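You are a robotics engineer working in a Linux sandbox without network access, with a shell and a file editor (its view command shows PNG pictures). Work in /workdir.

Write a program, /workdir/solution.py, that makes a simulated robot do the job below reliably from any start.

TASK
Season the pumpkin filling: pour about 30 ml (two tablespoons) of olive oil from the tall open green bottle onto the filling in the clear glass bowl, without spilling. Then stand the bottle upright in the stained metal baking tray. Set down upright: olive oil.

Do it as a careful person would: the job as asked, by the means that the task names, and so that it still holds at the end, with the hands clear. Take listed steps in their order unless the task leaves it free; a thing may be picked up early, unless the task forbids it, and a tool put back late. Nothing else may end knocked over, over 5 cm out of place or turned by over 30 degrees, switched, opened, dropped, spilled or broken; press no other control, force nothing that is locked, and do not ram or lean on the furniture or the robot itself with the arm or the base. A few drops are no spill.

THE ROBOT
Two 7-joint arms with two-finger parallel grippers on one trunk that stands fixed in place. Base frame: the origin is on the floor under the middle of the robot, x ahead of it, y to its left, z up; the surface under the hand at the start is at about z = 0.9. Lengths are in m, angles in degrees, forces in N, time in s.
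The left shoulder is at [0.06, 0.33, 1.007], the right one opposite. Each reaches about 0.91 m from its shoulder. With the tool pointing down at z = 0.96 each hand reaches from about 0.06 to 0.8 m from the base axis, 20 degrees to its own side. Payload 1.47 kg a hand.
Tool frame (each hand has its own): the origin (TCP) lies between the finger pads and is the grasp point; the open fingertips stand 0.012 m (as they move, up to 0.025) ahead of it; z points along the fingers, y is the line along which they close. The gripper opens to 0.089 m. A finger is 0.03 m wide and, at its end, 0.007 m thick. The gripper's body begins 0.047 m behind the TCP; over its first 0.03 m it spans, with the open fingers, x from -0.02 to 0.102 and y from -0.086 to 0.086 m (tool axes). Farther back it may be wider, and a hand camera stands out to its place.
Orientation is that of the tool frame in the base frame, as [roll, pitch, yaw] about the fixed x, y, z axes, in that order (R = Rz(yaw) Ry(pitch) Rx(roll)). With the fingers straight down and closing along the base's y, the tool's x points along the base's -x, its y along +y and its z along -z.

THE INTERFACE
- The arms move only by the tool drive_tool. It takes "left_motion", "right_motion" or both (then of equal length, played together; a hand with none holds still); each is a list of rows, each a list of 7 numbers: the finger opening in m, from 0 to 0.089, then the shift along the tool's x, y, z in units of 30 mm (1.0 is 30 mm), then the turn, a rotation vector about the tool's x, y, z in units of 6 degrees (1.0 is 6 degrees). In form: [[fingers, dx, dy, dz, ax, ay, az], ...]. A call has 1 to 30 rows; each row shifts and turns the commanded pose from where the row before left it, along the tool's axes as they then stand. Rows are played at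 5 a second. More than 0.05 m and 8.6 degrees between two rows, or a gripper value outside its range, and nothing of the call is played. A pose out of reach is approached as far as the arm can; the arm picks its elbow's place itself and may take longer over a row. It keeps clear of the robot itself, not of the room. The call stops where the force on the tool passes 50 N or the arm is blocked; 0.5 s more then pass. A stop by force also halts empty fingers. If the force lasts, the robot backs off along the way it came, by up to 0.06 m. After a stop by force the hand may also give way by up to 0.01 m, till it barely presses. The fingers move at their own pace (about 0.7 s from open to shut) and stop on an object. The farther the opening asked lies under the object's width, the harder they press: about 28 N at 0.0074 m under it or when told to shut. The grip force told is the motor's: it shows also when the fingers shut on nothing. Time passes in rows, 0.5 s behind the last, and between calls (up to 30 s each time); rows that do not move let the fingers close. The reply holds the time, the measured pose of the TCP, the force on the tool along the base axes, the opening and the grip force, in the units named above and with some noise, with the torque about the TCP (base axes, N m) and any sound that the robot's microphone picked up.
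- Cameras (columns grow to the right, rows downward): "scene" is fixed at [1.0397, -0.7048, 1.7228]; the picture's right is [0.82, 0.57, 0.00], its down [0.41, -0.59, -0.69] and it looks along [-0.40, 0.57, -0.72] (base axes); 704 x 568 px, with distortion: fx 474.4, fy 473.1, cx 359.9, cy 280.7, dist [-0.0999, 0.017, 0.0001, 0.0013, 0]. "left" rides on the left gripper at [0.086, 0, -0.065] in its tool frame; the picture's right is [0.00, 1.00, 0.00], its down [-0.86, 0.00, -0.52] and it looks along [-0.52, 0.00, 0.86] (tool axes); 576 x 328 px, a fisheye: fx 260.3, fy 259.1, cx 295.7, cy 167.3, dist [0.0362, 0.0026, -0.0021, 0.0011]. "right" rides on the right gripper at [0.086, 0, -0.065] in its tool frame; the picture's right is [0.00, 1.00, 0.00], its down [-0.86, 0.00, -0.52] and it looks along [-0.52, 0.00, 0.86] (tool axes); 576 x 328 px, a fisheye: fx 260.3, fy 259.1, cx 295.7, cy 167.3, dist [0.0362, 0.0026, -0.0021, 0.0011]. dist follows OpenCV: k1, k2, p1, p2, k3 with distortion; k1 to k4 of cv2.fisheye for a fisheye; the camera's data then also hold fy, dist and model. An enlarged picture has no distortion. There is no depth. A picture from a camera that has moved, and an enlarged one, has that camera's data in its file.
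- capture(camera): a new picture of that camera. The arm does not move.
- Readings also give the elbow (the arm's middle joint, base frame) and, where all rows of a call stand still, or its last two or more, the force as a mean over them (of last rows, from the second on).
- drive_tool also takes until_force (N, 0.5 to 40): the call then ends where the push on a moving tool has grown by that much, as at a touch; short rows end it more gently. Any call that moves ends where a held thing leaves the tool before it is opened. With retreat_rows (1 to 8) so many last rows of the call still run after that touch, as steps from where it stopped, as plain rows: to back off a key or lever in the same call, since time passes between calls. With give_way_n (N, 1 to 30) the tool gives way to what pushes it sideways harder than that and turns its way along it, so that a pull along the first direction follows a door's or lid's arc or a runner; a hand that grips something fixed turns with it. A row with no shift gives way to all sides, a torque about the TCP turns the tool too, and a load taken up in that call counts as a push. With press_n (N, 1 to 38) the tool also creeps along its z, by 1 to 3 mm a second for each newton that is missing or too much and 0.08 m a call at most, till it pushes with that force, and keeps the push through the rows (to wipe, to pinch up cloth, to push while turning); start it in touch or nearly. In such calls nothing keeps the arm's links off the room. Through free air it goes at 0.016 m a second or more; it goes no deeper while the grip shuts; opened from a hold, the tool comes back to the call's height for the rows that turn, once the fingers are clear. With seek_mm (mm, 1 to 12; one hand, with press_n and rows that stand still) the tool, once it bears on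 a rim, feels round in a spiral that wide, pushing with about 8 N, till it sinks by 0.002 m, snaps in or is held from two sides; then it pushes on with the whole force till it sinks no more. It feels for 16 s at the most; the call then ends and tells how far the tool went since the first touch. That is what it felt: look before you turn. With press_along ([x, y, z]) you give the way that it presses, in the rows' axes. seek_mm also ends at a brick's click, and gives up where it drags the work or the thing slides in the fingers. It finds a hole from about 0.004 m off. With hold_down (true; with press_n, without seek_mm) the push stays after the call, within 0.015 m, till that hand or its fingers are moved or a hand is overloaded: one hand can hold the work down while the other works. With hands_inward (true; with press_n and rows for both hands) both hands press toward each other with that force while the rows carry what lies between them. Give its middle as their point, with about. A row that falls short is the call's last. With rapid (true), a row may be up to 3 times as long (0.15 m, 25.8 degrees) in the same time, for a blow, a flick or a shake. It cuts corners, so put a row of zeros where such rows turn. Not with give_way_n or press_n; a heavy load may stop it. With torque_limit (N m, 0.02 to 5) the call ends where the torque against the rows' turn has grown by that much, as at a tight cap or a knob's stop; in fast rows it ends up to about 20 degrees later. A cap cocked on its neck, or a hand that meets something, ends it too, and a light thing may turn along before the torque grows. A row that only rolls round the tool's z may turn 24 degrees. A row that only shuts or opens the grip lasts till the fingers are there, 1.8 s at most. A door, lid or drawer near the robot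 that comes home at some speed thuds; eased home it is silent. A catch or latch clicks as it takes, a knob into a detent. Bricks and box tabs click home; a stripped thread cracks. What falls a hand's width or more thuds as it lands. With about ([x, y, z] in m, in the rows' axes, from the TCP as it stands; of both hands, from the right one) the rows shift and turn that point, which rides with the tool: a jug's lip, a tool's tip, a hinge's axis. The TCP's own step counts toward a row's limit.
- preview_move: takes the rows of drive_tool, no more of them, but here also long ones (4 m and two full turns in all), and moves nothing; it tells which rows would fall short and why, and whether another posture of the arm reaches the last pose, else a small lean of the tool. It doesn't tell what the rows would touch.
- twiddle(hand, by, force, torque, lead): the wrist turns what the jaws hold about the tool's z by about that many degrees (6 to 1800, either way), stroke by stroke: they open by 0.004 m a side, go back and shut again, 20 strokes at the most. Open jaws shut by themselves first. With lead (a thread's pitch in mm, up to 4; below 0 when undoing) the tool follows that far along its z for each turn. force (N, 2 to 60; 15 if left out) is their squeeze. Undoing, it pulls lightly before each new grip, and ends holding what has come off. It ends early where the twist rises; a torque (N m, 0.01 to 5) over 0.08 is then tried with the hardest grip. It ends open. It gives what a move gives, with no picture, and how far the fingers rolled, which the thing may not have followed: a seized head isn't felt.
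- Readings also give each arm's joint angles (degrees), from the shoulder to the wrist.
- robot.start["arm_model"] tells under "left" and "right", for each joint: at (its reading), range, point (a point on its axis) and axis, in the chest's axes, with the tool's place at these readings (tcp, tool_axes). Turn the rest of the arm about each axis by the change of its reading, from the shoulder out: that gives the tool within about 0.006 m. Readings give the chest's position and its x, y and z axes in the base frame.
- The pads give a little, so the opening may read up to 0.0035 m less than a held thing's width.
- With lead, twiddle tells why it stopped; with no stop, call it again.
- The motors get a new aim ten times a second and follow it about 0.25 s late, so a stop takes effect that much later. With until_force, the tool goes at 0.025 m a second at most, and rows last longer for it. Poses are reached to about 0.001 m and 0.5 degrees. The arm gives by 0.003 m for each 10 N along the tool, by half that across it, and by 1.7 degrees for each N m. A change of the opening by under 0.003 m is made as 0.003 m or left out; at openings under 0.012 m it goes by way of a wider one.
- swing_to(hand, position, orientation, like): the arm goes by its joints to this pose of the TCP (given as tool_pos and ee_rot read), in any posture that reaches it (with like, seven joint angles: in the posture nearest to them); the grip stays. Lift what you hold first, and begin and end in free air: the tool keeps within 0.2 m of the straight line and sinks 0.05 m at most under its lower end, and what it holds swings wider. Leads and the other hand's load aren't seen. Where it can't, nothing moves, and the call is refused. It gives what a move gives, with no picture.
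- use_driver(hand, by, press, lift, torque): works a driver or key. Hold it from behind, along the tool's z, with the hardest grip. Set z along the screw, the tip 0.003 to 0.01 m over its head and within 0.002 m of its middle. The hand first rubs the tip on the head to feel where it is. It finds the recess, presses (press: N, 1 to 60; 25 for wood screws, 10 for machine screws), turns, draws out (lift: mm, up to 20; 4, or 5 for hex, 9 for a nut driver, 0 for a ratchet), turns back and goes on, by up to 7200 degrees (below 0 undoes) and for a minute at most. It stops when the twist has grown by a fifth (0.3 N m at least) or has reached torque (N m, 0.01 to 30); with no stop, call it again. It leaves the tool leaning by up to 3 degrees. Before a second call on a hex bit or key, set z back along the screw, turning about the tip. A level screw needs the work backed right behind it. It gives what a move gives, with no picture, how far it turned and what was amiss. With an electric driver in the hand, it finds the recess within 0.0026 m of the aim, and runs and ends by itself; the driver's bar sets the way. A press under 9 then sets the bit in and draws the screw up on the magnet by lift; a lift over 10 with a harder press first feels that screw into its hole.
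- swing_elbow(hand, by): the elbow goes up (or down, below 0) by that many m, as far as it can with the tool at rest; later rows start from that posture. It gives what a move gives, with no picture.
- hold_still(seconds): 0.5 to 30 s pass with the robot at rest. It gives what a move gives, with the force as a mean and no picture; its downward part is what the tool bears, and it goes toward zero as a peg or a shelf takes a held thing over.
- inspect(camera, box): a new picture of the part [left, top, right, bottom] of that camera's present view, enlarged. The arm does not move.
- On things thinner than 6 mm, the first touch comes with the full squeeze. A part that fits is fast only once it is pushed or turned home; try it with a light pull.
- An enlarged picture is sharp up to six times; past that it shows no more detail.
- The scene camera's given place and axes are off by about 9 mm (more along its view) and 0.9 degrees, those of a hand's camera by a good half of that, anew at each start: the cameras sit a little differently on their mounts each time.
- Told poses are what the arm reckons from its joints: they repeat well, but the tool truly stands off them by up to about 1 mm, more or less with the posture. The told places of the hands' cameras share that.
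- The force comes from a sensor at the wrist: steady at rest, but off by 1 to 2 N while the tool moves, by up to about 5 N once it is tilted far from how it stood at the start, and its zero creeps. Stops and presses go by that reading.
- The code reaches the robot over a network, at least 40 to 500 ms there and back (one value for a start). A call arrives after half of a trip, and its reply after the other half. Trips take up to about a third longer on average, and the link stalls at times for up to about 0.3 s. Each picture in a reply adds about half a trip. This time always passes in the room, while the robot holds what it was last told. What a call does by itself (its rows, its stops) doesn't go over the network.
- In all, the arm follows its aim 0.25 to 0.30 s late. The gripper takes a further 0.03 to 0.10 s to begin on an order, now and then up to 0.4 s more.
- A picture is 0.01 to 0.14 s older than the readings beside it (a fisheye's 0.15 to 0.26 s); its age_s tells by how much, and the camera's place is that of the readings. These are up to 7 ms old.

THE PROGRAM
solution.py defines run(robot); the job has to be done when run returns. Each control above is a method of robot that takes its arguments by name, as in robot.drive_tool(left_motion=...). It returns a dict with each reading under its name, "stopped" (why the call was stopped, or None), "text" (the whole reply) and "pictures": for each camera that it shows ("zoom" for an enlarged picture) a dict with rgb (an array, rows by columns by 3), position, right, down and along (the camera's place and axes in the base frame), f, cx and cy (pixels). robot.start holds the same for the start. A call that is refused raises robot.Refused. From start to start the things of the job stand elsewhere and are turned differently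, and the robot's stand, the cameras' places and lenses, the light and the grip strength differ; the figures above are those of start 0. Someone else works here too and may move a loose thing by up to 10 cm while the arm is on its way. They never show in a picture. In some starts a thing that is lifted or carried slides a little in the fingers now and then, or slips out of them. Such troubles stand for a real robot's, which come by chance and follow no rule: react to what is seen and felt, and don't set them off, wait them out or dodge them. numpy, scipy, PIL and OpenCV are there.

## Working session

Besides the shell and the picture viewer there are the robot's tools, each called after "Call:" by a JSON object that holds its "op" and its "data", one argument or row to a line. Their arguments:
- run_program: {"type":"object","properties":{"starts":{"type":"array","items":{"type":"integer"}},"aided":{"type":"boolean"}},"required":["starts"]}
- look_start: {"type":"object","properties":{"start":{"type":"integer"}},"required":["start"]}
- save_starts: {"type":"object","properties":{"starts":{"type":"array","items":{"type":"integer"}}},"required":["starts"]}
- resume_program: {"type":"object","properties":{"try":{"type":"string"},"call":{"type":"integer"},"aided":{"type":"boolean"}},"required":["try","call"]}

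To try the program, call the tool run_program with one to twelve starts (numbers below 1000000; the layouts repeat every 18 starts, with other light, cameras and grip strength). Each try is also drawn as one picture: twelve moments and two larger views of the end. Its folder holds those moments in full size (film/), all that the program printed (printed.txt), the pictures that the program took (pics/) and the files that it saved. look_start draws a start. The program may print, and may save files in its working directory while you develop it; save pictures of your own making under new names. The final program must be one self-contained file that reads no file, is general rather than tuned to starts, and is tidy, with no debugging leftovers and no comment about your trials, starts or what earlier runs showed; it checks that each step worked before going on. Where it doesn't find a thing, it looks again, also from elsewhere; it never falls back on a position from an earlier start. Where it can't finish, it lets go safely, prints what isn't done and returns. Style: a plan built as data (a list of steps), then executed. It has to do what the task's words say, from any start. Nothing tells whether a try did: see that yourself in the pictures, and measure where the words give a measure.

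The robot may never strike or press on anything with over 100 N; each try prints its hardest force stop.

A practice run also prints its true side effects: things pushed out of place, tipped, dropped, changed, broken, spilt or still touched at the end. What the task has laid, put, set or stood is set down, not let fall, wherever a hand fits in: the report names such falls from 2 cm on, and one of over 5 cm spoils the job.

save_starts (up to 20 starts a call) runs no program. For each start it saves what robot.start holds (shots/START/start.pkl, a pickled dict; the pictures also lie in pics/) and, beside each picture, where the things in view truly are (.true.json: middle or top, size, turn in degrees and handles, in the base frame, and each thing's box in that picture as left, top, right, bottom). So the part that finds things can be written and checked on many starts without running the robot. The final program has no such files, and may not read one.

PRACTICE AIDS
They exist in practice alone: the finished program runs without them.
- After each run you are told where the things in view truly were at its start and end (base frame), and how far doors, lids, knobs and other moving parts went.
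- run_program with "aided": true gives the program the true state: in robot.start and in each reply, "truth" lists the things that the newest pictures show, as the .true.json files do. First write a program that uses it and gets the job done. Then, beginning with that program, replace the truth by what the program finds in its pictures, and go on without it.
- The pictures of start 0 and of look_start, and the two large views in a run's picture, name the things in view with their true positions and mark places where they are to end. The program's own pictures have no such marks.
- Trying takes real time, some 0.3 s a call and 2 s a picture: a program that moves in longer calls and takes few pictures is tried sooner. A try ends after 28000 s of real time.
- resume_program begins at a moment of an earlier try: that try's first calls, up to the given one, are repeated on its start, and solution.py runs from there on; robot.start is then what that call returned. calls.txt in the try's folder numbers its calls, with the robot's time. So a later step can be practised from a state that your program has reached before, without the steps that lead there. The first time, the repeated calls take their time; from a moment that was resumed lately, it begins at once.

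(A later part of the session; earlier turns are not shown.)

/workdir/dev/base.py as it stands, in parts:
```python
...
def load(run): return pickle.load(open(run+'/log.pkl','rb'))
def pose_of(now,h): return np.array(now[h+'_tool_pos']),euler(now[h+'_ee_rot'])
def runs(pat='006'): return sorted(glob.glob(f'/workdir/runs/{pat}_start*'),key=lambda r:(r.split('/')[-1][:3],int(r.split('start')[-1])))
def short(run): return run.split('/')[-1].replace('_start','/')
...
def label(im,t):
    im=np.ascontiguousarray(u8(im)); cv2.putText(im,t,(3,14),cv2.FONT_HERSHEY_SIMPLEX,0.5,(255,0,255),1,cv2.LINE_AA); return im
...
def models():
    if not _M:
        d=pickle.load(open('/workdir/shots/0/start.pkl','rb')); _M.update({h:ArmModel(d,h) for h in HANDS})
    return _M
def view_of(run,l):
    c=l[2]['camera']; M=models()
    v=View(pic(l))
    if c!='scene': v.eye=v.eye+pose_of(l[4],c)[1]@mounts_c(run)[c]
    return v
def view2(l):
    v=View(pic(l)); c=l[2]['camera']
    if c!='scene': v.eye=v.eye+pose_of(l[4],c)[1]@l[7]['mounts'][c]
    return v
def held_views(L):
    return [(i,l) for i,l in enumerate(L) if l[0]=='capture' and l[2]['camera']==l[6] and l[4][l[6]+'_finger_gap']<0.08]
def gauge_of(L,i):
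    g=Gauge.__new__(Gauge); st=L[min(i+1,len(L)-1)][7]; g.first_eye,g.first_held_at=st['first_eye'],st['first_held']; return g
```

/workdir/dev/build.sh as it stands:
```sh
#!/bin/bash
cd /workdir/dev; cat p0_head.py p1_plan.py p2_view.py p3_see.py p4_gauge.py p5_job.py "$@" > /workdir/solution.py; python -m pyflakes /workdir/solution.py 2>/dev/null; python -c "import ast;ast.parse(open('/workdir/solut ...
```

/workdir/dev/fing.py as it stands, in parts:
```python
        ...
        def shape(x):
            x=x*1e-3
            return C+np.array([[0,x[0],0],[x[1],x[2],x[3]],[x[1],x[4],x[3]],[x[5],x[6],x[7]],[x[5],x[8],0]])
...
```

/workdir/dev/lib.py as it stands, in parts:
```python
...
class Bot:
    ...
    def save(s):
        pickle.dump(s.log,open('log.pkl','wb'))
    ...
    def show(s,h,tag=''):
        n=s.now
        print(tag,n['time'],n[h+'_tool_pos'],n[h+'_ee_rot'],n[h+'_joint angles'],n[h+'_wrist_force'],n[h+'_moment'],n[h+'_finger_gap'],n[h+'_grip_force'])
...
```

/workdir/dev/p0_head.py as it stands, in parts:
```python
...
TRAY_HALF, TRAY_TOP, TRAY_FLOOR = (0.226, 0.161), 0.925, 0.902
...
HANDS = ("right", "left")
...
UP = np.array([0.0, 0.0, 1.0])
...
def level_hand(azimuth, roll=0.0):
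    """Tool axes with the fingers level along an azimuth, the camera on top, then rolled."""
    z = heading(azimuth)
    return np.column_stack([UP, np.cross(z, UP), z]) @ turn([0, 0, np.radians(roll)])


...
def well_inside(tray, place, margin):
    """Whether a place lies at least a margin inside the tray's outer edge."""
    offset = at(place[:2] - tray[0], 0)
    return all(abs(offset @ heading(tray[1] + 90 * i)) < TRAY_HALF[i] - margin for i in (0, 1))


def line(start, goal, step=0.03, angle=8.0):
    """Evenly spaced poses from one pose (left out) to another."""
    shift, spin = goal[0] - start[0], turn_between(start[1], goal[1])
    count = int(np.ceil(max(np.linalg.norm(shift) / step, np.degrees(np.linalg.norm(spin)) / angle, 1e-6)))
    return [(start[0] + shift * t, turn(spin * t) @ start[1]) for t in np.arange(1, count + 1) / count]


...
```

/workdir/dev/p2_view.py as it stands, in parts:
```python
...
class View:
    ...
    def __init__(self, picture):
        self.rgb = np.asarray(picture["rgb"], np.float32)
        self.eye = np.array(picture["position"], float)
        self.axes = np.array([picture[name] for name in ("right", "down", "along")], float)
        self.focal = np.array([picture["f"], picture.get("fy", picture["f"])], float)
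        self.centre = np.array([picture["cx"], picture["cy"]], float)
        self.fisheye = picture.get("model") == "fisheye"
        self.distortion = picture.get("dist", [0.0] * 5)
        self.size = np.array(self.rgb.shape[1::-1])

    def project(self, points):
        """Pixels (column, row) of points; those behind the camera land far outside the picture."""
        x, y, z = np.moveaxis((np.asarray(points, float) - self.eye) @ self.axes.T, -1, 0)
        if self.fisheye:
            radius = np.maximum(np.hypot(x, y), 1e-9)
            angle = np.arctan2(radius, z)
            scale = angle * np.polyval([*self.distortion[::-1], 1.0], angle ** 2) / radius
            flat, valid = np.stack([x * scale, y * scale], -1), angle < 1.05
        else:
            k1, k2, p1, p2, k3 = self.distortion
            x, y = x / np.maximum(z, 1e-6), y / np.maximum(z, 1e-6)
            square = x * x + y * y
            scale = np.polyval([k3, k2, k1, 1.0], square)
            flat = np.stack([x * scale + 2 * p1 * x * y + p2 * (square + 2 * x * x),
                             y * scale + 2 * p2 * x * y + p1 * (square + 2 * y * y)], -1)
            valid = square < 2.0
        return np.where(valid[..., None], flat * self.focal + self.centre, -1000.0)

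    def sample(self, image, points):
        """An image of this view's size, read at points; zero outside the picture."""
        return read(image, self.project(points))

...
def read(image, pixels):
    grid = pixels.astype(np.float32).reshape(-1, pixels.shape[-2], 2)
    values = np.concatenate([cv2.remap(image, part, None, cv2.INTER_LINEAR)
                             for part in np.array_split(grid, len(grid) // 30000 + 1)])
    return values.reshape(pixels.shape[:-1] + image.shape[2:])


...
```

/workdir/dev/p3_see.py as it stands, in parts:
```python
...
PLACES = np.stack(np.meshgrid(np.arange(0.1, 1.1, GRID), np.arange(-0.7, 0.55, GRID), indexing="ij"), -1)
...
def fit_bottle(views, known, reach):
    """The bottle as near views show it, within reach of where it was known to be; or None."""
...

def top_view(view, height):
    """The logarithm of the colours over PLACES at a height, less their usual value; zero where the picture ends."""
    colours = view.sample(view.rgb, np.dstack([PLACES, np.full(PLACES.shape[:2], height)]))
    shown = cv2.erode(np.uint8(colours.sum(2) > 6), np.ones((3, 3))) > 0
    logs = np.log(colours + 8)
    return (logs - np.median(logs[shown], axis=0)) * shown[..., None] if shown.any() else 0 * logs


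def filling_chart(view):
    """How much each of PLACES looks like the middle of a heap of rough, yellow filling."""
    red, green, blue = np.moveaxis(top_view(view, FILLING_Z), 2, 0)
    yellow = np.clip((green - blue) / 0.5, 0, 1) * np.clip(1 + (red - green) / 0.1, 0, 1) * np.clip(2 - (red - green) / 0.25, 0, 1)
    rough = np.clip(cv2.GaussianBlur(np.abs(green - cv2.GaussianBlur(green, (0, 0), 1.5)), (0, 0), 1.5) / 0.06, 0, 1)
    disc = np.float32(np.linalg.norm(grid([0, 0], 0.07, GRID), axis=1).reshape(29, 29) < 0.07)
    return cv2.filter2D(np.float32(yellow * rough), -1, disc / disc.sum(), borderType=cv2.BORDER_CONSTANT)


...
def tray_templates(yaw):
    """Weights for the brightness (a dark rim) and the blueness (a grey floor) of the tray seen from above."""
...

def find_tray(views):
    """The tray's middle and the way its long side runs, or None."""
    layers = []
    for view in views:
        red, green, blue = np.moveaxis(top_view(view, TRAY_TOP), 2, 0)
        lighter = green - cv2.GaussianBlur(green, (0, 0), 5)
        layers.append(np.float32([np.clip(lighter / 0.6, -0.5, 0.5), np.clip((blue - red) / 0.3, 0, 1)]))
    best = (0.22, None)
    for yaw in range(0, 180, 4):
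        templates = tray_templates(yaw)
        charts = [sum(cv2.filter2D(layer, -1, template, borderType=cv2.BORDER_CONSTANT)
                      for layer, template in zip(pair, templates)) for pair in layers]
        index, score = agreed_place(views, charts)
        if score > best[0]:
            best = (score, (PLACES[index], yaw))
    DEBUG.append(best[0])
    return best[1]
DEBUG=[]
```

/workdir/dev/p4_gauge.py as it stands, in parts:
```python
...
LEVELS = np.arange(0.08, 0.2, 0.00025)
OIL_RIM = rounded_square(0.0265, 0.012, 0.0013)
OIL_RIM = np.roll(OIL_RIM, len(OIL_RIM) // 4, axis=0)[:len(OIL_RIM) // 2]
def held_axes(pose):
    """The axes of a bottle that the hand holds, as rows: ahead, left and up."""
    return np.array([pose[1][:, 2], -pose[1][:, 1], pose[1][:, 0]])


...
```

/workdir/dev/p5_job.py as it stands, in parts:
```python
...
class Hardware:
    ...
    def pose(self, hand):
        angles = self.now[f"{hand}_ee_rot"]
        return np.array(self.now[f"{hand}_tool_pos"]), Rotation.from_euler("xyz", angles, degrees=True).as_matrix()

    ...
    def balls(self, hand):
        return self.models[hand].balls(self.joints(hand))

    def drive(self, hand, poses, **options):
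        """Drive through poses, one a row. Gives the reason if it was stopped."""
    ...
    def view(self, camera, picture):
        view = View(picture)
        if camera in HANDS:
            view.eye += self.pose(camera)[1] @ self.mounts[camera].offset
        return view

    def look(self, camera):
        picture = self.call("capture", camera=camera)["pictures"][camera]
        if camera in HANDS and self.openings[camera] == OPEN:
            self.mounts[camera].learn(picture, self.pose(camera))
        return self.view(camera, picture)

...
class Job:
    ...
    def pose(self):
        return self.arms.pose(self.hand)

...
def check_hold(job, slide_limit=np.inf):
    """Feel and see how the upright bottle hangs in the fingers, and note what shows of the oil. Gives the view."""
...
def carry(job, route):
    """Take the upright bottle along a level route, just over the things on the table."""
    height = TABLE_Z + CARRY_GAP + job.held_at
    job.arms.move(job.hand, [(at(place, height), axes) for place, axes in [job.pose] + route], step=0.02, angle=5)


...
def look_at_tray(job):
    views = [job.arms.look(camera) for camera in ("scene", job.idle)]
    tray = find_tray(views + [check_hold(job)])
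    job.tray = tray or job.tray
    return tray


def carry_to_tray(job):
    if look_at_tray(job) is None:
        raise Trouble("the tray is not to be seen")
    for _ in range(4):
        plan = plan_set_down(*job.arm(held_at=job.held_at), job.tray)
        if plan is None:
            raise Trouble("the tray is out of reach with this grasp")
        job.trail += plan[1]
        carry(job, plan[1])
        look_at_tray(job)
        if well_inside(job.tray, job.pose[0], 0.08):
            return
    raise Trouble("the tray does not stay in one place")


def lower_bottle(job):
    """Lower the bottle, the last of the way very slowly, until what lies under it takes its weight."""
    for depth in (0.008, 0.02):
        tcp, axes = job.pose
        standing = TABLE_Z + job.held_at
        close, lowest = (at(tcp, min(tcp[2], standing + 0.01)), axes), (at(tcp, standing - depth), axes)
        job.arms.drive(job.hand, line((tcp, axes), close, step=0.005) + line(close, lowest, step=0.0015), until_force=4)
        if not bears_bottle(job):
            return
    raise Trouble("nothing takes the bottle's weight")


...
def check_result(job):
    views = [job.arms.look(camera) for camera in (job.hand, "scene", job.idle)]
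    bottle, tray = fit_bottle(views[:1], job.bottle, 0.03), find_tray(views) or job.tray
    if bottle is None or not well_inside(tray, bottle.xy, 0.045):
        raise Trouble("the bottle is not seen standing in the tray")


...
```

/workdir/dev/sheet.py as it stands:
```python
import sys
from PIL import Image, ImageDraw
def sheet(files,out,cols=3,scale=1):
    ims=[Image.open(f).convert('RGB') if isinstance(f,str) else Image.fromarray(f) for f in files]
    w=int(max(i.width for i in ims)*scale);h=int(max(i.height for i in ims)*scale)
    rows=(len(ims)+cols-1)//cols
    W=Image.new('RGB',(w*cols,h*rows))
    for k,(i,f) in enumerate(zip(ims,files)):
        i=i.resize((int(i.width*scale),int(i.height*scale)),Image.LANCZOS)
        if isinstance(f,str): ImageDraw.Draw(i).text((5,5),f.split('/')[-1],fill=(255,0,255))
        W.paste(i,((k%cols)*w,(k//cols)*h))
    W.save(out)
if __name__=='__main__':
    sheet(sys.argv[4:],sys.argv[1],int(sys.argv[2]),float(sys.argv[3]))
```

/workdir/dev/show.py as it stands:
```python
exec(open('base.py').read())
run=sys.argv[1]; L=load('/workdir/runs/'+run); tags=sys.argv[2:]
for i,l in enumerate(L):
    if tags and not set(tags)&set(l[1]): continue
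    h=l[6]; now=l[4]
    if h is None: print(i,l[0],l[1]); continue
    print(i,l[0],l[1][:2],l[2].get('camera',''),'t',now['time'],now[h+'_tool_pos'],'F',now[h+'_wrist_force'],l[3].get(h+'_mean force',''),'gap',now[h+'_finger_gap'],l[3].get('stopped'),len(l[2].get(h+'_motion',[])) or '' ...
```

View /tmp/v1.png

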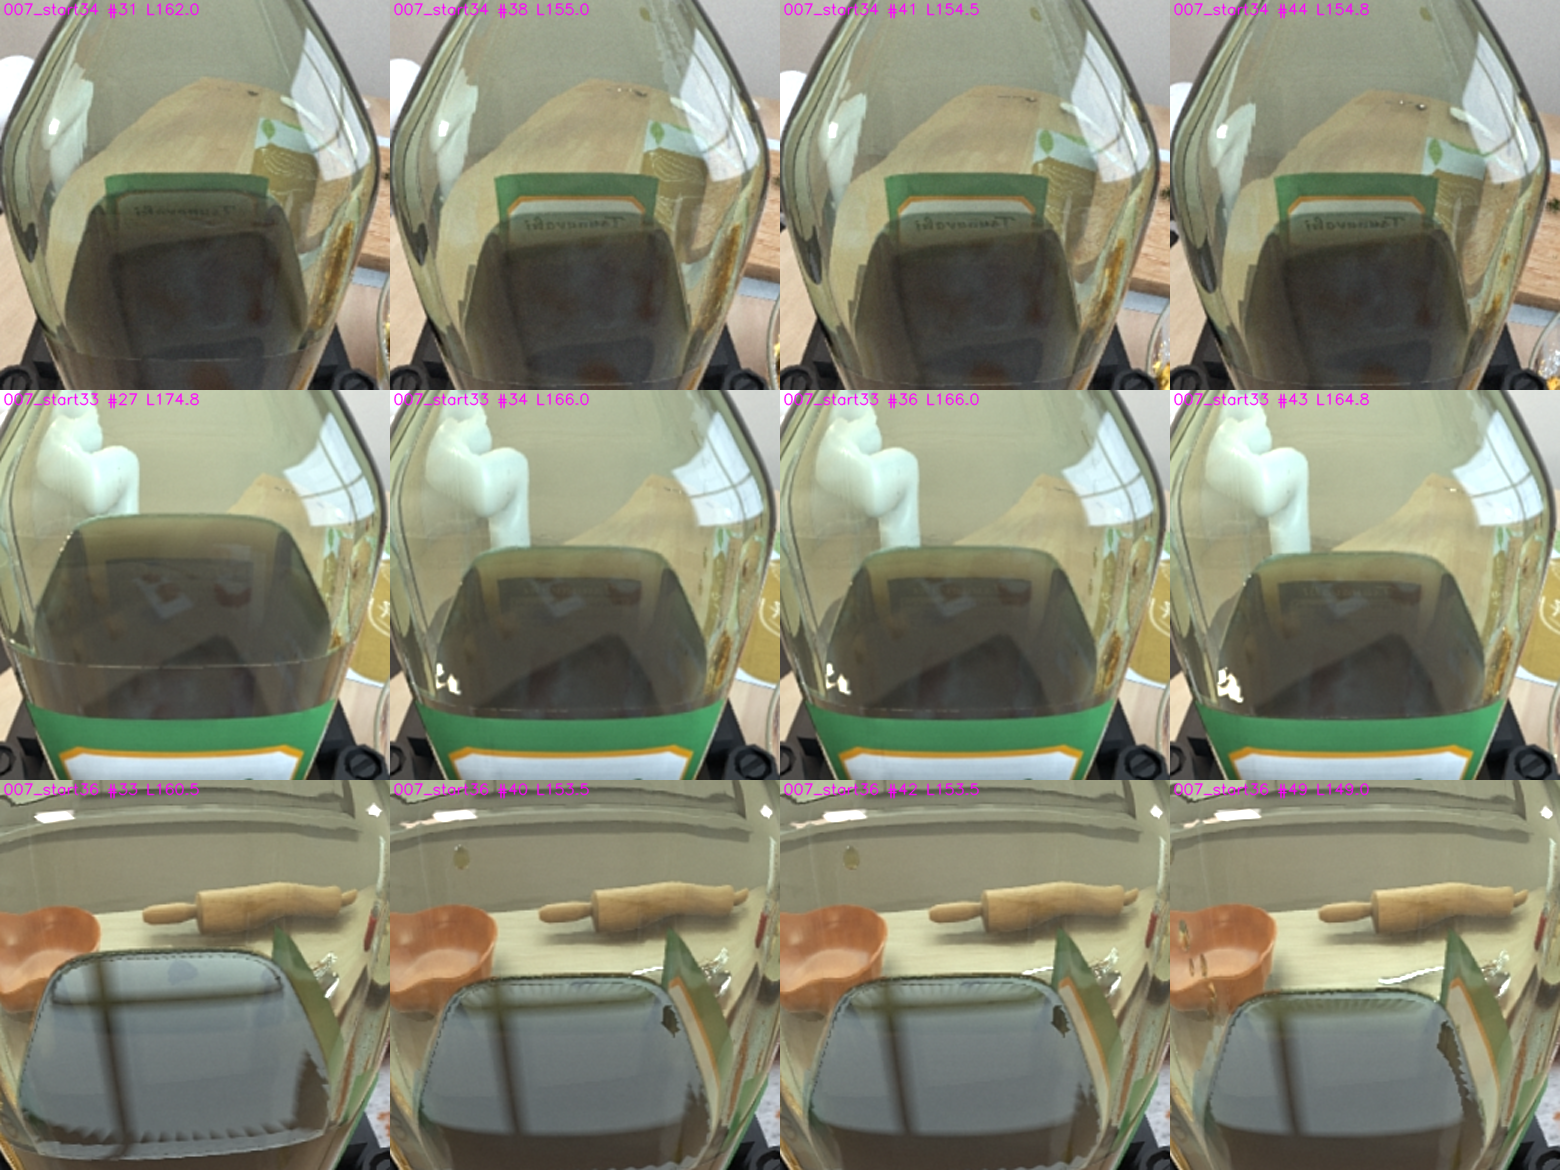

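View /tmp/v2.png

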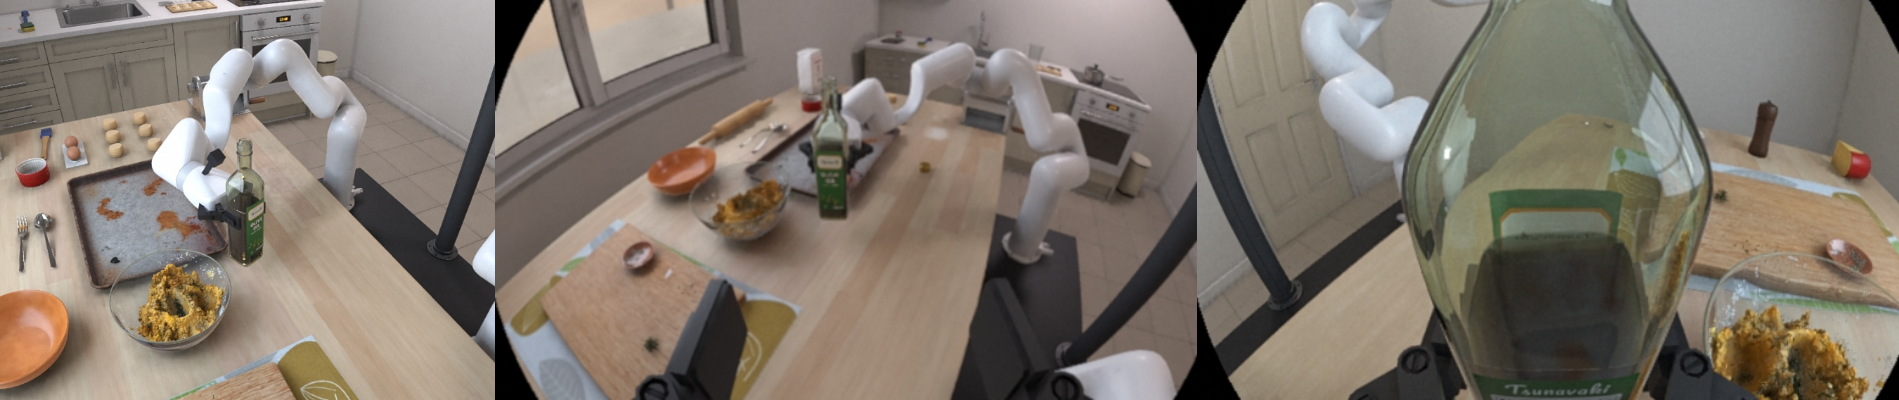

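```bash
cd /workdir/dev; python - <<'EOF'
import re
s=open('p2_view.py').read()
s=s.replace("""        self.size = np.array(self.rgb.shape[1::-1])
""","""        self.size = np.array(self.rgb.shape[1::-1])
        self.unhidden = np.float32(self.rgb.sum(2) > 6)

    def hide(self, centres, radii):
        \"\"\"Note that balls, such as those that cover an arm, hide what lies behind them.\"\"\"
        for centre, pixel, radius in zip(centres, self.project(centres), radii):
            distance = np.linalg.norm(centre - self.eye)
            if distance > 2 * radius:
                cv2.circle(self.unhidden, np.int32(pixel).tolist(), int(1.25 * self.focal[0] * radius / distance), 0, -1)
""")
open('p2_view.py','w').write(s)
s=open('p3_see.py').read()
old=s[s.index('def top_view'):s.index('def filling_chart')]
new='''def top_view(view, height):
    """The logarithm of the colours over PLACES at a height, less their usual value; zero where they do not show."""
    points = np.dstack([PLACES, np.full(PLACES.shape[:2], height)])
    shown = view.sample(view.unhidden, points) > 0.99
    logs = np.log(view.sample(view.rgb, points) + 8)
    return (logs - np.median(logs[shown], axis=0)) * shown[..., None] if shown.any() else 0 * logs


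'''
s=s.replace(old,new); open('p3_see.py','w').write(s)
EOF
cat > t12.py <<'EOF'
exec(open('base.py').read())
M=models()
def masked(run,l):
    v=view2(l) if len(l)>7 else view_of(run,l)
    for h in HANDS: v.hide(*M[h].balls(np.radians(l[4][h+'_joint angles'])))
    h=l[6]
    if h and l[4][h+'_finger_gap']<0.08:
        p,R=pose_of(l[4],h); v.hide(p+np.arange(-0.1,0.15,0.03)[:,None]*R[:,0],np.full(9,0.036))
    return v
if __name__=='__main__':
  for run in runs('006')+runs('007'):
    L=load(run); print(short(run),[(i,l[1][0][:9],l[2]['camera'][0]) for i,l in enumerate(L) if l[0]=='capture' and l[2]['camera']!=l[6] and l[6]])
EOF
python t12.py | cut -c1-420
```

```text
006/18 [(22, 'carry_to_', 's'), (23, 'carry_to_', 'l'), (48, 'carry_to_', 's'), (49, 'carry_to_', 'l')]
006/19 [(22, 'carry_to_', 's'), (23, 'carry_to_', 'l'), (48, 'carry_to_', 's'), (49, 'carry_to_', 'l')]
006/20 [(48, 'carry_to_', 's'), (49, 'carry_to_', 'l'), (74, 'carry_to_', 's'), (75, 'carry_to_', 'l')]
006/21 [(21, 'carry_to_', 's'), (22, 'carry_to_', 'r'), (47, 'carry_to_', 's'), (48, 'carry_to_', 'r')]
006/23 [(20, 'carry_to_', 's'), (21, 'carry_to_', 'l'), (46, 'carry_to_', 's'), (47, 'carry_to_', 'l')]
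006/24 [(20, 'carry_to_', 's'), (21, 'carry_to_', 'r'), (46, 'carry_to_', 's'), (47, 'carry_to_', 'r')]
006/25 [(21, 'carry_to_', 's'), (22, 'carry_to_', 'l'), (47, 'carry_to_', 's'), (48, 'carry_to_', 'l')]
006/26 [(22, 'carry_to_', 's'), (23, 'carry_to_', 'r'), (48, 'carry_to_', 's'), (49, 'carry_to_', 'r')]
006/27 []
006/28 [(21, 'carry_to_', 's'), (22, 'carry_to_', 'r'), (47, 'carry_to_', 's'), (48, 'carry_to_', 'r')]
006/29 [(21, 'carry_to_', 's'), (22, 'carry_to_', 'r'), (47, 'carry_to_', 's'), (48, 'carry_to_', 'r')]
006/30 [(20, 'carry_to_', 's'), (21, 'carry_to_', 'l'), (46, 'carry_to_', 's'), (47, 'carry_to_', 'l')]
007/33 [(23, 'carry_to_', 's'), (24, 'carry_to_', 'l'), (28, 'carry_to_', 's'), (29, 'carry_to_', 'l'), (37, 'pour', 's'), (38, 'pour', 'l'), (44, 'carry_to_', 's'), (45, 'carry_to_', 'l'), (49, 'carry_to_', 's'), (50, 'carry_to_', 'l')]
007/34 [(22, 'carry_to_', 's'), (23, 'carry_to_', 'l'), (27, 'carry_to_', 's'), (28, 'carry_to_', 'l'), (32, 'carry_to_', 's'), (33, 'carry_to_', 'l'), (47, 'pour', 's'), (48, 'pour', 'l'), (54, 'carry_to_', 's'), (55, 'carry_to_', 'l')]
007/36 [(24, 'carry_to_', 's'), (25, 'carry_to_', 'l'), (29, 'carry_to_', 's'), (30, 'carry_to_', 'l'), (34, 'carry_to_', 's'), (35, 'carry_to_', 'l'), (43, 'pour', 's'), (44, 'pour', 'l'), (50, 'carry_to_', 's'), (51, 'carry_to_', 'l'), (55, 'carry_to_', 's'), (56, 'carry_to_', 'l')]
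007/45 [(23, 'carry_to_', 's'), (24, 'carry_to_', 'r'), (28, 'carry_to_', 's'), (29, 'carry_to_', 'r'), (33, 'carry_to_', 's'), (34, 'carry_to_', 'r'), (40, 'carry_to_', 's'), (41, 'carry_to_', 'r'), (45, 'carry_to_', 's'), (46, 'carry_to_', 'r'), (57, 'check_res', 's'), (58, 'check_res', 'r')]
```

```bash
cd /workdir/dev; cat > t13.py <<'EOF'
exec(open('t12.py').read().split("if __name__")[0])
import copy
def tray_chart(views,yaws):
    layers=[]
    for view in views:
        red, green, blue = np.moveaxis(top_view(view, TRAY_TOP), 2, 0)
        lighter = green - cv2.GaussianBlur(green, (0, 0), 5)
        layers.append(np.float32([np.clip(lighter / 0.6, -0.5, 0.5), np.clip((blue - red) / 0.3, 0, 1)]))
    out=[]
    for yaw in yaws:
        T=tray_templates(yaw); tot=0
        for view,pair in zip(views,layers):
            chart=sum(cv2.filter2D(layer, -1, t, borderType=cv2.BORDER_CONSTANT) for layer,t in zip(pair,T))
            a=5 if view.fisheye else 9
            tot=tot+0.8*cv2.dilate(chart,np.ones((a,a)))+0.2*chart
        out.append(tot/len(views))
    return np.array(out)
for run in runs('006')+runs('007'):
    L=load(run); T=L[-1][5]['baking tray']; c=np.array(T['top'][:2]); y=T['yaw']
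    for i,l in enumerate(L):
        if l[0]=='capture' and l[2]['camera']=='scene' and l[6] and L[i+1][0]=='capture':
            o=short(run)+f' {i:3d} '
            for mask in (0,1):
                vs=[masked(run,x) for x in (l,L[i+1])]
                if not mask:
                    for v in vs: v.unhidden=np.float32(v.rgb.sum(2)>6)
                yaws=y+np.arange(-28,29,4); ch=tray_chart(vs,yaws)
                d=np.linalg.norm(PLACES-c,axis=2)
                at0=ch[6:9][:,d<0.02].max(); far=np.where((d>0.045)&(d<0.13),ch,0).max()
                k=np.unravel_index(np.where(d<0.13,ch,0).argmax(),ch.shape)
                o+=f'| at {at0:.2f} far {far:.2f} err {np.round(1000*(PLACES[k[1:]]-c)).astype(int)} {yaws[k[0]]-y:.0f} '
            print(o,flush=True)
EOF
python t13.py
```

```text
006/18  22 | at 0.29 far 0.22 err [-14  10] 0 | at 0.20 far 0.16 err [-14  10] 0 
006/18  48 | at 0.29 far 0.22 err [-14  10] 0 | at 0.21 far 0.16 err [-14  10] 0 
006/19  22 | at 0.40 far 0.30 err [-6  1] 0 | at 0.31 far 0.24 err [-11   1] 0 
006/19  48 | at 0.38 far 0.28 err [-11   1] 0 | at 0.32 far 0.23 err [-11   1] 0 
006/20  48 | at 0.42 far 0.37 err [-24   0] 0 | at 0.38 far 0.35 err [-24  -5] 0 
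006/20  74 | at 0.46 far 0.39 err [-24   0] 0 | at 0.38 far 0.34 err [-24   0] 0 
006/21  21 | at 0.56 far 0.50 err [-19 -15] 0 | at 0.52 far 0.46 err [-19 -15] 0 
006/21  47 | at 0.56 far 0.50 err [-19 -10] 0 | at 0.52 far 0.46 err [-19 -15] 0 
006/23  20 | at 0.34 far 0.32 err [-19  20] 0 | at 0.24 far 0.22 err [-19  20] 0 
006/23  46 | at 0.34 far 0.32 err [-19  20] 0 | at 0.24 far 0.22 err [-14  20] 0 
006/24  20 | at 0.54 far 0.31 err [-4  0] 0 | at 0.53 far 0.31 err [-4  0] 0 
006/24  46 | at 0.54 far 0.31 err [-4  0] 0 | at 0.53 far 0.31 err [-4  0] 0 
006/25  21 | at 0.36 far 0.31 err [-14  15] 0 | at 0.30 far 0.25 err [-14  10] 0 
006/25  47 | at 0.36 far 0.31 err [-14  15] 0 | at 0.30 far 0.25 err [-14  10] 0 
006/26  22 | at 0.52 far 0.32 err [-9  0] 0 | at 0.52 far 0.32 err [-9  0] 0 
006/26  48 | at 0.52 far 0.33 err [-9  0] 0 | at 0.52 far 0.32 err [-9  0] 0 
006/28  21 | at 0.31 far 0.23 err [-14  -5] 0 | at 0.27 far 0.19 err [-14 -10] 0 
006/28  47 | at 0.31 far 0.24 err [-14  -5] 0 | at 0.27 far 0.19 err [-14 -10] 0 
006/29  21 | at 0.55 far 0.33 err [-10  -1] 0 | at 0.53 far 0.30 err [-10  -1] 0 
006/29  47 | at 0.55 far 0.33 err [-10  -1] 0 | at 0.53 far 0.30 err [-10  -1] 0 
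006/30  20 | at 0.31 far 0.25 err [-9 25] 0 | at 0.21 far 0.18 err [-4 25] 0 
006/30  46 | at 0.31 far 0.26 err [-9 25] 0 | at 0.21 far 0.18 err [-4 25] 0 
007/33  23 | at 0.49 far 0.31 err [-4 -5] 0 | at 0.49 far 0.33 err [-4 -5] 0 
007/33  28 | at 0.46 far 0.35 err [ -4 -10] 0 | at 0.44 far 0.33 err [ -4 -10] 0 
007/33  37 | at 0.47 far 0.36 err [ -4 -10] 0 | at 0.44 far 0.33 err [ -4 -10] 0 
007/33  44 | at 0.47 far 0.36 err [ -4 -10] 0 | at 0.43 far 0.33 err [ -4 -10] 0 
007/33  49 | at 0.45 far 0.29 err [ 1 -5] 0 | at 0.42 far 0.29 err [ 1 -5] 0 
007/34  22 | at 0.42 far 0.40 err [-14  25] 0 | at 0.42 far 0.40 err [-14  25] 0 
007/34  27 | at 0.36 far 0.32 err [-9 15] 0 | at 0.35 far 0.32 err [-9 15] 0 
007/34  32 | at 0.32 far 0.31 err [-14  15] 0 | at 0.27 far 0.26 err [-9 10] 0 
007/34  47 | at 0.35 far 0.33 err [-9 15] 0 | at 0.29 far 0.26 err [-9 15] 0 
007/34  54 | at 0.31 far 0.30 err [-14  10] 0 | at 0.25 far 0.23 err [-9 15] 0 
007/36  24 | at 0.44 far 0.36 err [-4  0] 0 | at 0.37 far 0.32 err [-4  0] 0 
007/36  29 | at 0.41 far 0.31 err [-4  0] 0 | at 0.35 far 0.29 err [ 1 -5] 0 
007/36  34 | at 0.38 far 0.32 err [-4 -5] 0 | at 0.31 far 0.25 err [1 0] 0 
007/36  43 | at 0.39 far 0.30 err [-4 -5] 0 | at 0.31 far 0.25 err [1 0] 0 
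007/36  50 | at 0.39 far 0.30 err [-4 -5] 0 | at 0.31 far 0.25 err [1 0] 0 
007/36  55 | at 0.38 far 0.33 err [-4  0] 0 | at 0.35 far 0.30 err [-4  0] 0 
007/45  23 | at 0.41 far 0.31 err [-4  5] 0 | at 0.29 far 0.22 err [-4 10] 0 
007/45  28 | at 0.49 far 0.33 err [-4  5] 0 | at 0.44 far 0.31 err [-4  5] 0 
007/45  33 | at 0.49 far 0.32 err [-4  5] 0 | at 0.46 far 0.31 err [-4  5] 0 
007/45  40 | at 0.49 far 0.31 err [-4  5] 0 | at 0.46 far 0.31 err [-4  5] 0 
007/45  45 | at 0.39 far 0.24 err [-4  5] 0 | at 0.33 far 0.22 err [-4  5] 0 
007/45  57 | at 0.43 far 0.27 err [-4  5] 0 | at 0.37 far 0.25 err [-4  5] 0 
```

```bash
cd /workdir/dev; python - <<'EOF'
s=open('p2_view.py').read()
a=s.index("        self.unhidden = np.float32"); b=s.index("\n    def project")
s=s[:a]+s[b:]
open('p2_view.py','w').write(s)
s=open('p3_see.py').read()
old=s[s.index('def top_view'):s.index('def filling_chart')]
new='''def top_view(view, height):
    """The logarithm of the colours over PLACES at a height, less their usual value; zero where the picture ends."""
    colours = view.sample(view.rgb, np.dstack([PLACES, np.full(PLACES.shape[:2], height)]))
    shown = cv2.erode(np.uint8(colours.sum(2) > 6), np.ones((3, 3))) > 0
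    logs = np.log(colours + 8)
    return (logs - np.median(logs[shown], axis=0)) * shown[..., None] if shown.any() else 0 * logs


'''
s=s.replace(old,new)
s=s.replace('''def find_tray(views):
    """The tray's middle and the way its long side runs, or None."""
    layers = []
''','''def find_tray(views, known=None):
    """The tray's middle and the way its long side runs, or None. A known tray is sought near where it was."""
    yaws = np.arange(0, 180, 4) if known is None else known[1] + np.arange(-32, 33, 4)
    allowed = True if known is None else np.linalg.norm(PLACES - known[0], axis=2) < 0.14
    layers = []
''')
s=s.replace('''    for yaw in range(0, 180, 4):
        templates = tray_templates(yaw)
        charts = [sum(cv2.filter2D(layer, -1, template, borderType=cv2.BORDER_CONSTANT)
                      for layer, template in zip(pair, templates)) for pair in layers]
''','''    for yaw in yaws:
        templates = tray_templates(yaw)
        charts = [allowed * sum(cv2.filter2D(layer, -1, template, borderType=cv2.BORDER_CONSTANT)
                                for layer, template in zip(pair, templates)) for pair in layers]
''')
open('p3_see.py','w').write(s)
s=open('p5_job.py').read()
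s=s.replace('''    views = [job.arms.look(camera) for camera in ("scene", job.idle)]
    tray = find_tray(views + [check_hold(job)])
    job.tray = tray or job.tray
    return tray
''','''    tray = find_tray([job.arms.look(camera) for camera in ("scene", job.idle)], job.tray)
    job.tray = tray or job.tray
    return tray
''')
s=s.replace('''        carry(job, plan[1])
        look_at_tray(job)
''','''        carry(job, plan[1])
        check_hold(job)
        look_at_tray(job)
''')
s=s.replace('''    for depth in (0.008, 0.02):
''','''    for depth in (0.008, 0.02, 0.02):
''')
s=s.replace('''        job.arms.drive(job.hand, line((tcp, axes), close, step=0.005) + line(close, lowest, step=0.0015), until_force=4)
''','''        way = line((tcp, axes), close, step=0.005) + line(close, lowest, step=0.0015)
        if job.arms.drive(job.hand, way, until_force=4):
            job.arms.drive(job.hand, [(job.pose[0] - 0.0007 * UP, axes)])
''')
s=s.replace('''    views = [job.arms.look(camera) for camera in (job.hand, "scene", job.idle)]
    bottle, tray = fit_bottle(views[:1], job.bottle, 0.03), find_tray(views) or job.tray
    if bottle is None or not well_inside(tray, bottle.xy, 0.045):
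''','''    bottle = fit_bottle([job.arms.look(job.hand)], job.bottle, 0.03)
    look_at_tray(job)
    if bottle is None or not well_inside(job.tray, bottle.xy, 0.045):
''')
open('p5_job.py','w').write(s)
EOF
cat > mode_spill.py <<'EOF'
_pp=pour_pose
def pour_pose(bowl, azimuth, way, tilt, held_at):
    p,R=_pp(bowl, azimuth, way, tilt, held_at)
    return p-0.16*way*level_hand(azimuth)[:,1],R
EOF
./build.sh aid2.py mode_spill.py
```

```text
1303 /workdir/solution.py
```

Call:
{"op": "run_program", "data": {
  "starts": [37,38],
  "aided": true
}}

```text
start 37: the program ran to its end; ended at 106 s after 61 calls; force stops 0; side effects: spilled 28 ml or g; something was spilt; picture: runs/008_start37/film.png
truly, at the start (base frame, m): olive oil bottle middle [0.492, 0.035, 1.044], turned -174.0 degrees; glass mixing bowl middle [0.717, 0.091, 0.951], turned 10.0 degrees; baking tray top [0.716, -0.306, 0.902], turned 91.0 degrees; lid middle [0.4, -0.3, 0.91], turned -90.0 degrees
truly, at the end (base frame, m): olive oil bottle middle [0.687, -0.292, 1.046], turned 166.0 degrees; glass mixing bowl middle [0.717, 0.091, 0.951], turned 10.0 degrees; baking tray top [0.716, -0.306, 0.902], turned 91.0 degrees; stained baking tray middle [0.716, -0.306, 0.912], turned 91.0 degrees; lid middle [0.4, -0.3, 0.91], turned -90.0 degrees; burnt pumpkin scrap middle [0.621, -0.44, 0.904], turned 90.0 degrees
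L 159.0 m 0.10 n 4 held 125
L 147.3 m 0.09 n 2 held 130
Tipped to 86.7 degrees: 33 ml poured so far.
Done: about 33 ml poured, and the bottle stands in the tray.
t 105.8 right

start 38: the program ran to its end; ended at 147 s after 103 calls; force stops 0; side effects: spilled 39 ml or g; something was spilt; picture: runs/008_start38/film.png
truly, at the start (base frame, m): olive oil bottle middle [0.289, -0.074, 1.044], turned -75.0 degrees; glass mixing bowl middle [0.702, 0.052, 0.951], turned -90.0 degrees; baking tray top [0.689, -0.31, 0.902], turned -89.0 degrees; lid middle [0.4, -0.35, 0.91], turned -90.0 degrees; pumpkin filling middle [0.698, 0.051, 0.932]
truly, at the end (base frame, m): olive oil bottle middle [0.672, -0.303, 1.046], turned -130.0 degrees; glass mixing bowl middle [0.702, 0.052, 0.951], turned -90.0 degrees; baking tray top [0.689, -0.31, 0.902], turned -89.0 degrees; stained baking tray middle [0.689, -0.31, 0.912], turned -89.0 degrees; lid middle [0.4, -0.35, 0.91], turned -90.0 degrees; piece of pasta dough middle [0.569, -0.63, 0.916]; piece of pasta dough middle [0.689, -0.644, 0.917]
L 162.3 m 0.12 n 3 held 133
L 155.8 m 0.02 n 3 held 133
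Tipped to 86.5 degrees: 19 ml poured so far.
L 148.8 m 0.28 n 1 held 146
Tipped to 86.4 degrees: 38 ml poured so far.
Could not set the bottle down in the tray: nothing takes the bottle's weight.
Done: about 38 ml poured, and the bottle stands in the tray.
t 147.4 right
```

```bash
cd /workdir/dev; python show.py 008_start38 grip_bottle carry_to_tray set_down release | cut -c1-170; cat > v1.py <<'EOF'
exec(open('base.py').read())
ims=[]
for run in sys.argv[1:]:
    L=load('/workdir/runs/'+run); row=[]
    hv=held_views(L); first=[i for i,l in enumerate(L) if 'tip_bottle' in l[1]][0]
    sel=[x for x in hv if x[0]<first][-1:]+[x for x in hv if x[0]>first and 'pour' in x[1][1] and 'look_at_bowl' not in x[1][1]]
    for i,l in sel:
            v=view2(l); pose=pose_of(l[4],l[6]); g=gauge_of(L,i); r=g.read(v,pose); eye=DEBUG[-1][0]
            k=1.5*380/260
            im=cv2.resize(v.rgb[40:328,170:430]*1.3,None,fx=1.5,fy=1.5,interpolation=cv2.INTER_CUBIC)
            Lv=LEVELS[r[1].argmax()]
            px=v.project(v.eye+(OIL_RIM+Lv*UP-eye)@held_axes(pose))
            for q in px[::4]: cv2.circle(im,tuple(np.int32((q-[170,40]+0.5)*1.5).tolist()),1,(255,0,0),-1)
            row.append(label(im,f'{run} #{i} L{1000*Lv:.1f} h{1000*r[0]:.1f}'))
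    for k in range(0,len(row),4): ims.append(row[k:k+4])
W=max(len(r) for r in ims)
Image.fromarray(np.vstack([np.hstack(r+[0*r[0]]*(W-len(r))) for r in ims])).save('/tmp/v1.png')
EOF
python v1.py 008_start37 008_start38
```

```text
13 drive_tool ['grip_bottle']  t 26.4 [0.2892, -0.0733, 1.0256] F [-0.1, 0.1, 0.0]  gap 0.0888 None 7 
14 hold_still ['grip_bottle']  t 27.5 [0.2893, -0.0738, 1.0255] F [0.0, 0.0, 0.0] [0.05, 0.05, 0.0] gap 0.0888 None  
15 drive_tool ['grip_bottle']  t 29.3 [0.2895, -0.0738, 1.0256] F [0.1, 0.0, 0.0] [0.2, 0.1, 0.04] gap 0.0612 None 1 
16 capture ['grip_bottle'] right t 29.3 [0.2895, -0.0738, 1.0256] F [0.1, 0.0, 0.0]  gap 0.0612 None  [0.9, 1.188]
49 capture ['carry_to_tray'] scene t 72.4 [0.3599, -0.0351, 1.0786] F [0.1, 0.0, -6.8]  gap 0.0612 None  [0.933, 1.222]
50 capture ['carry_to_tray'] left t 72.4 [0.3599, -0.0351, 1.0786] F [0.1, 0.0, -6.8]  gap 0.0612 None  [0.933, 1.222]
51 drive_tool ['carry_to_tray']  t 78.8 [0.6704, -0.3045, 1.0897] F [-0.1, 0.2, -6.5]  gap 0.0612 None 22 
52 hold_still ['carry_to_tray']  t 79.9 [0.6701, -0.3046, 1.0898] F [0.1, 0.1, -6.8] [0.1, 0.1, -6.75] gap 0.0612 None  
53 capture ['carry_to_tray'] right t 79.9 [0.6701, -0.3046, 1.0898] F [0.1, 0.1, -6.8]  gap 0.0612 None  [0.945, 1.233]
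54 capture ['carry_to_tray'] scene t 79.9 [0.6701, -0.3046, 1.0898] F [0.1, 0.1, -6.8]  gap 0.0612 None  [0.945, 1.233]
55 capture ['carry_to_tray'] left t 79.9 [0.6701, -0.3046, 1.0898] F [0.1, 0.1, -6.8]  gap 0.0612 None  [0.945, 1.233]
56 drive_tool ['set_down']  t 85.2 [0.6705, -0.3046, 1.0466] F [0.2, 0.2, -3.9]  gap 0.0612 stopped in row 17 (right hand): the force on the tool changed by as much as wa
57 drive_tool ['set_down']  t 86.0 [0.6705, -0.3046, 1.0466] F [0.0, 0.2, -4.5]  gap 0.0612 None 1 
58 hold_still ['set_down']  t 87.2 [0.6705, -0.3046, 1.0466] F [-0.1, 0.3, -4.9] [-0.04, 0.27, -4.78] gap 0.0612 None  
59 drive_tool ['set_down']  t 88.5 [0.6701, -0.3045, 1.0467] F [0.7, 0.1, -3.4]  gap 0.0612 stopped in row 4 (right hand): the force on the tool changed by as much as was
60 drive_tool ['set_down']  t 89.4 [0.6701, -0.3045, 1.0467] F [0.4, 0.0, -4.5]  gap 0.0612 None 1 
61 hold_still ['set_down']  t 90.6 [0.6701, -0.3045, 1.0467] F [0.3, 0.2, -5.0] [0.34, 0.09, -4.8] gap 0.0612 None  
62 drive_tool ['set_down']  t 91.9 [0.6703, -0.3046, 1.0466] F [0.2, 0.2, -3.3]  gap 0.0612 stopped in row 4 (right hand): the force on the tool changed by as much as was
63 drive_tool ['set_down']  t 92.8 [0.6703, -0.3046, 1.0466] F [0.1, 0.2, -4.2]  gap 0.0612 None 1 
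64 hold_still ['set_down']  t 93.9 [0.6703, -0.3046, 1.0466] F [0.0, 0.2, -4.7] [0.06, 0.24, -4.54] gap 0.0612 None  
65 hold_still ['release']  t 95.1 [0.6703, -0.3046, 1.0466] F [0.0, 0.2, -4.9] [-0.01, 0.23, -4.85] gap 0.0612 None  
66 drive_tool ['release']  t 101.3 [0.2875, -0.0749, 1.0887] F [0.0, -0.3, -6.7]  gap 0.0612 None 28 
67 drive_tool ['release']  t 105.0 [0.2878, -0.0751, 1.0485] F [0.0, 0.0, -5.2]  gap 0.0612 stopped in row 15 (right hand): the force on the tool changed by as much as wa
68 drive_tool ['release']  t 105.8 [0.2879, -0.0753, 1.0485] F [-0.2, -0.4, -2.9]  gap 0.0612 None 1 
69 hold_still ['release']  t 107.0 [0.2878, -0.0753, 1.0485] F [-0.3, -0.6, -1.1] [-0.29, -0.47, -1.67] gap 0.0612 None  
70 drive_tool ['let_go', 'release']  t 108.8 [0.2877, -0.0752, 1.0486] F [0.0, -0.1, -0.1] [-0.04, -0.06, -1.15] gap 0.0888 None 1 
71 drive_tool ['let_go', 'release']  t 110.9 [0.314, -0.1718, 1.0475] F [0.0, 0.1, -0.1]  gap 0.0888 None 7 
76 drive_tool ['grip_bottle']  t 115.7 [0.286, -0.0779, 1.0245] F [0.0, -0.1, 0.0]  gap 0.0888 None 7 
77 hold_still ['grip_bottle']  t 116.9 [0.2861, -0.0781, 1.0245] F [-0.1, 0.0, 0.0] [-0.1, -0.08, -0.04] gap 0.0888 None  
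78 drive_tool ['grip_bottle']  t 118.7 [0.2868, -0.0777, 1.0249] F [2.1, -0.6, 0.2] [1.5, -0.09, 0.25] gap 0.0628 None 1 
79 capture ['grip_bottle'] right t 118.7 [0.2868, -0.0777, 1.0249] F [2.1, -0.6, 0.2]  gap 0.0628 None  [0.9, 1.188]
83 capture ['carry_to_tray'] scene t 121.9 [0.2857, -0.0782, 1.07] F [0.0, -0.2, -7.1]  gap 0.0628 None  [0.945, 1.233]
84 capture ['carry_to_tray'] left t 121.9 [0.2857, -0.0782, 1.07] F [0.0, -0.2, -7.1]  gap 0.0628 None  [0.945, 1.233]
85 drive_tool ['carry_to_tray']  t 128.6 [0.6714, -0.3042, 1.0694] F [0.1, 0.3, -6.9]  gap 0.0612 None 24 
86 hold_still ['carry_to_tray']  t 129.8 [0.671, -0.3042, 1.0693] F [0.0, 0.3, -7.0] [0.07, 0.2, -6.98] gap 0.0612 None  
87 capture ['carry_to_tray'] right t 129.8 [0.671, -0.3042, 1.0693] F [0.0, 0.3, -7.0]  gap 0.0612 None  [0.934, 1.223]
88 capture ['carry_to_tray'] scene t 129.8 [0.671, -0.3042, 1.0693] F [0.0, 0.3, -7.0]  gap 0.0612 None  [0.934, 1.223]
89 capture ['carry_to_tray'] left t 129.8 [0.671, -0.3042, 1.0693] F [0.0, 0.3, -7.0]  gap 0.0612 None  [0.934, 1.223]
90 drive_tool ['set_down']  t 134.6 [0.6713, -0.3043, 1.0364] F [0.2, 0.0, -4.1]  gap 0.0612 stopped in row 15 (right hand): the force on the tool changed by as much as w
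91 drive_tool ['set_down']  t 135.4 [0.6713, -0.3043, 1.0364] F [0.1, 0.1, -4.6]  gap 0.0612 None 1 
92 hold_still ['set_down']  t 136.6 [0.6713, -0.3043, 1.0364] F [0.0, 0.2, -5.0] [0.02, 0.15, -4.8] gap 0.0612 None  
93 drive_tool ['set_down']  t 137.9 [0.6714, -0.3042, 1.0363] F [0.0, 0.0, -3.2]  gap 0.0612 stopped in row 4 (right hand): the force on the tool changed by as much as wa
94 drive_tool ['set_down']  t 138.8 [0.6709, -0.3041, 1.0364] F [0.9, -0.4, -1.6]  gap 0.0612 None 1 
95 hold_still ['set_down']  t 139.9 [0.6711, -0.3041, 1.0364] F [0.6, -0.1, -0.7] [0.59, -0.14, -1.09] gap 0.0612 None  
96 capture ['set_down'] right t 139.9 [0.6711, -0.3041, 1.0364] F [0.6, -0.1, -0.7]  gap 0.0612 None  [0.902, 1.19]
```

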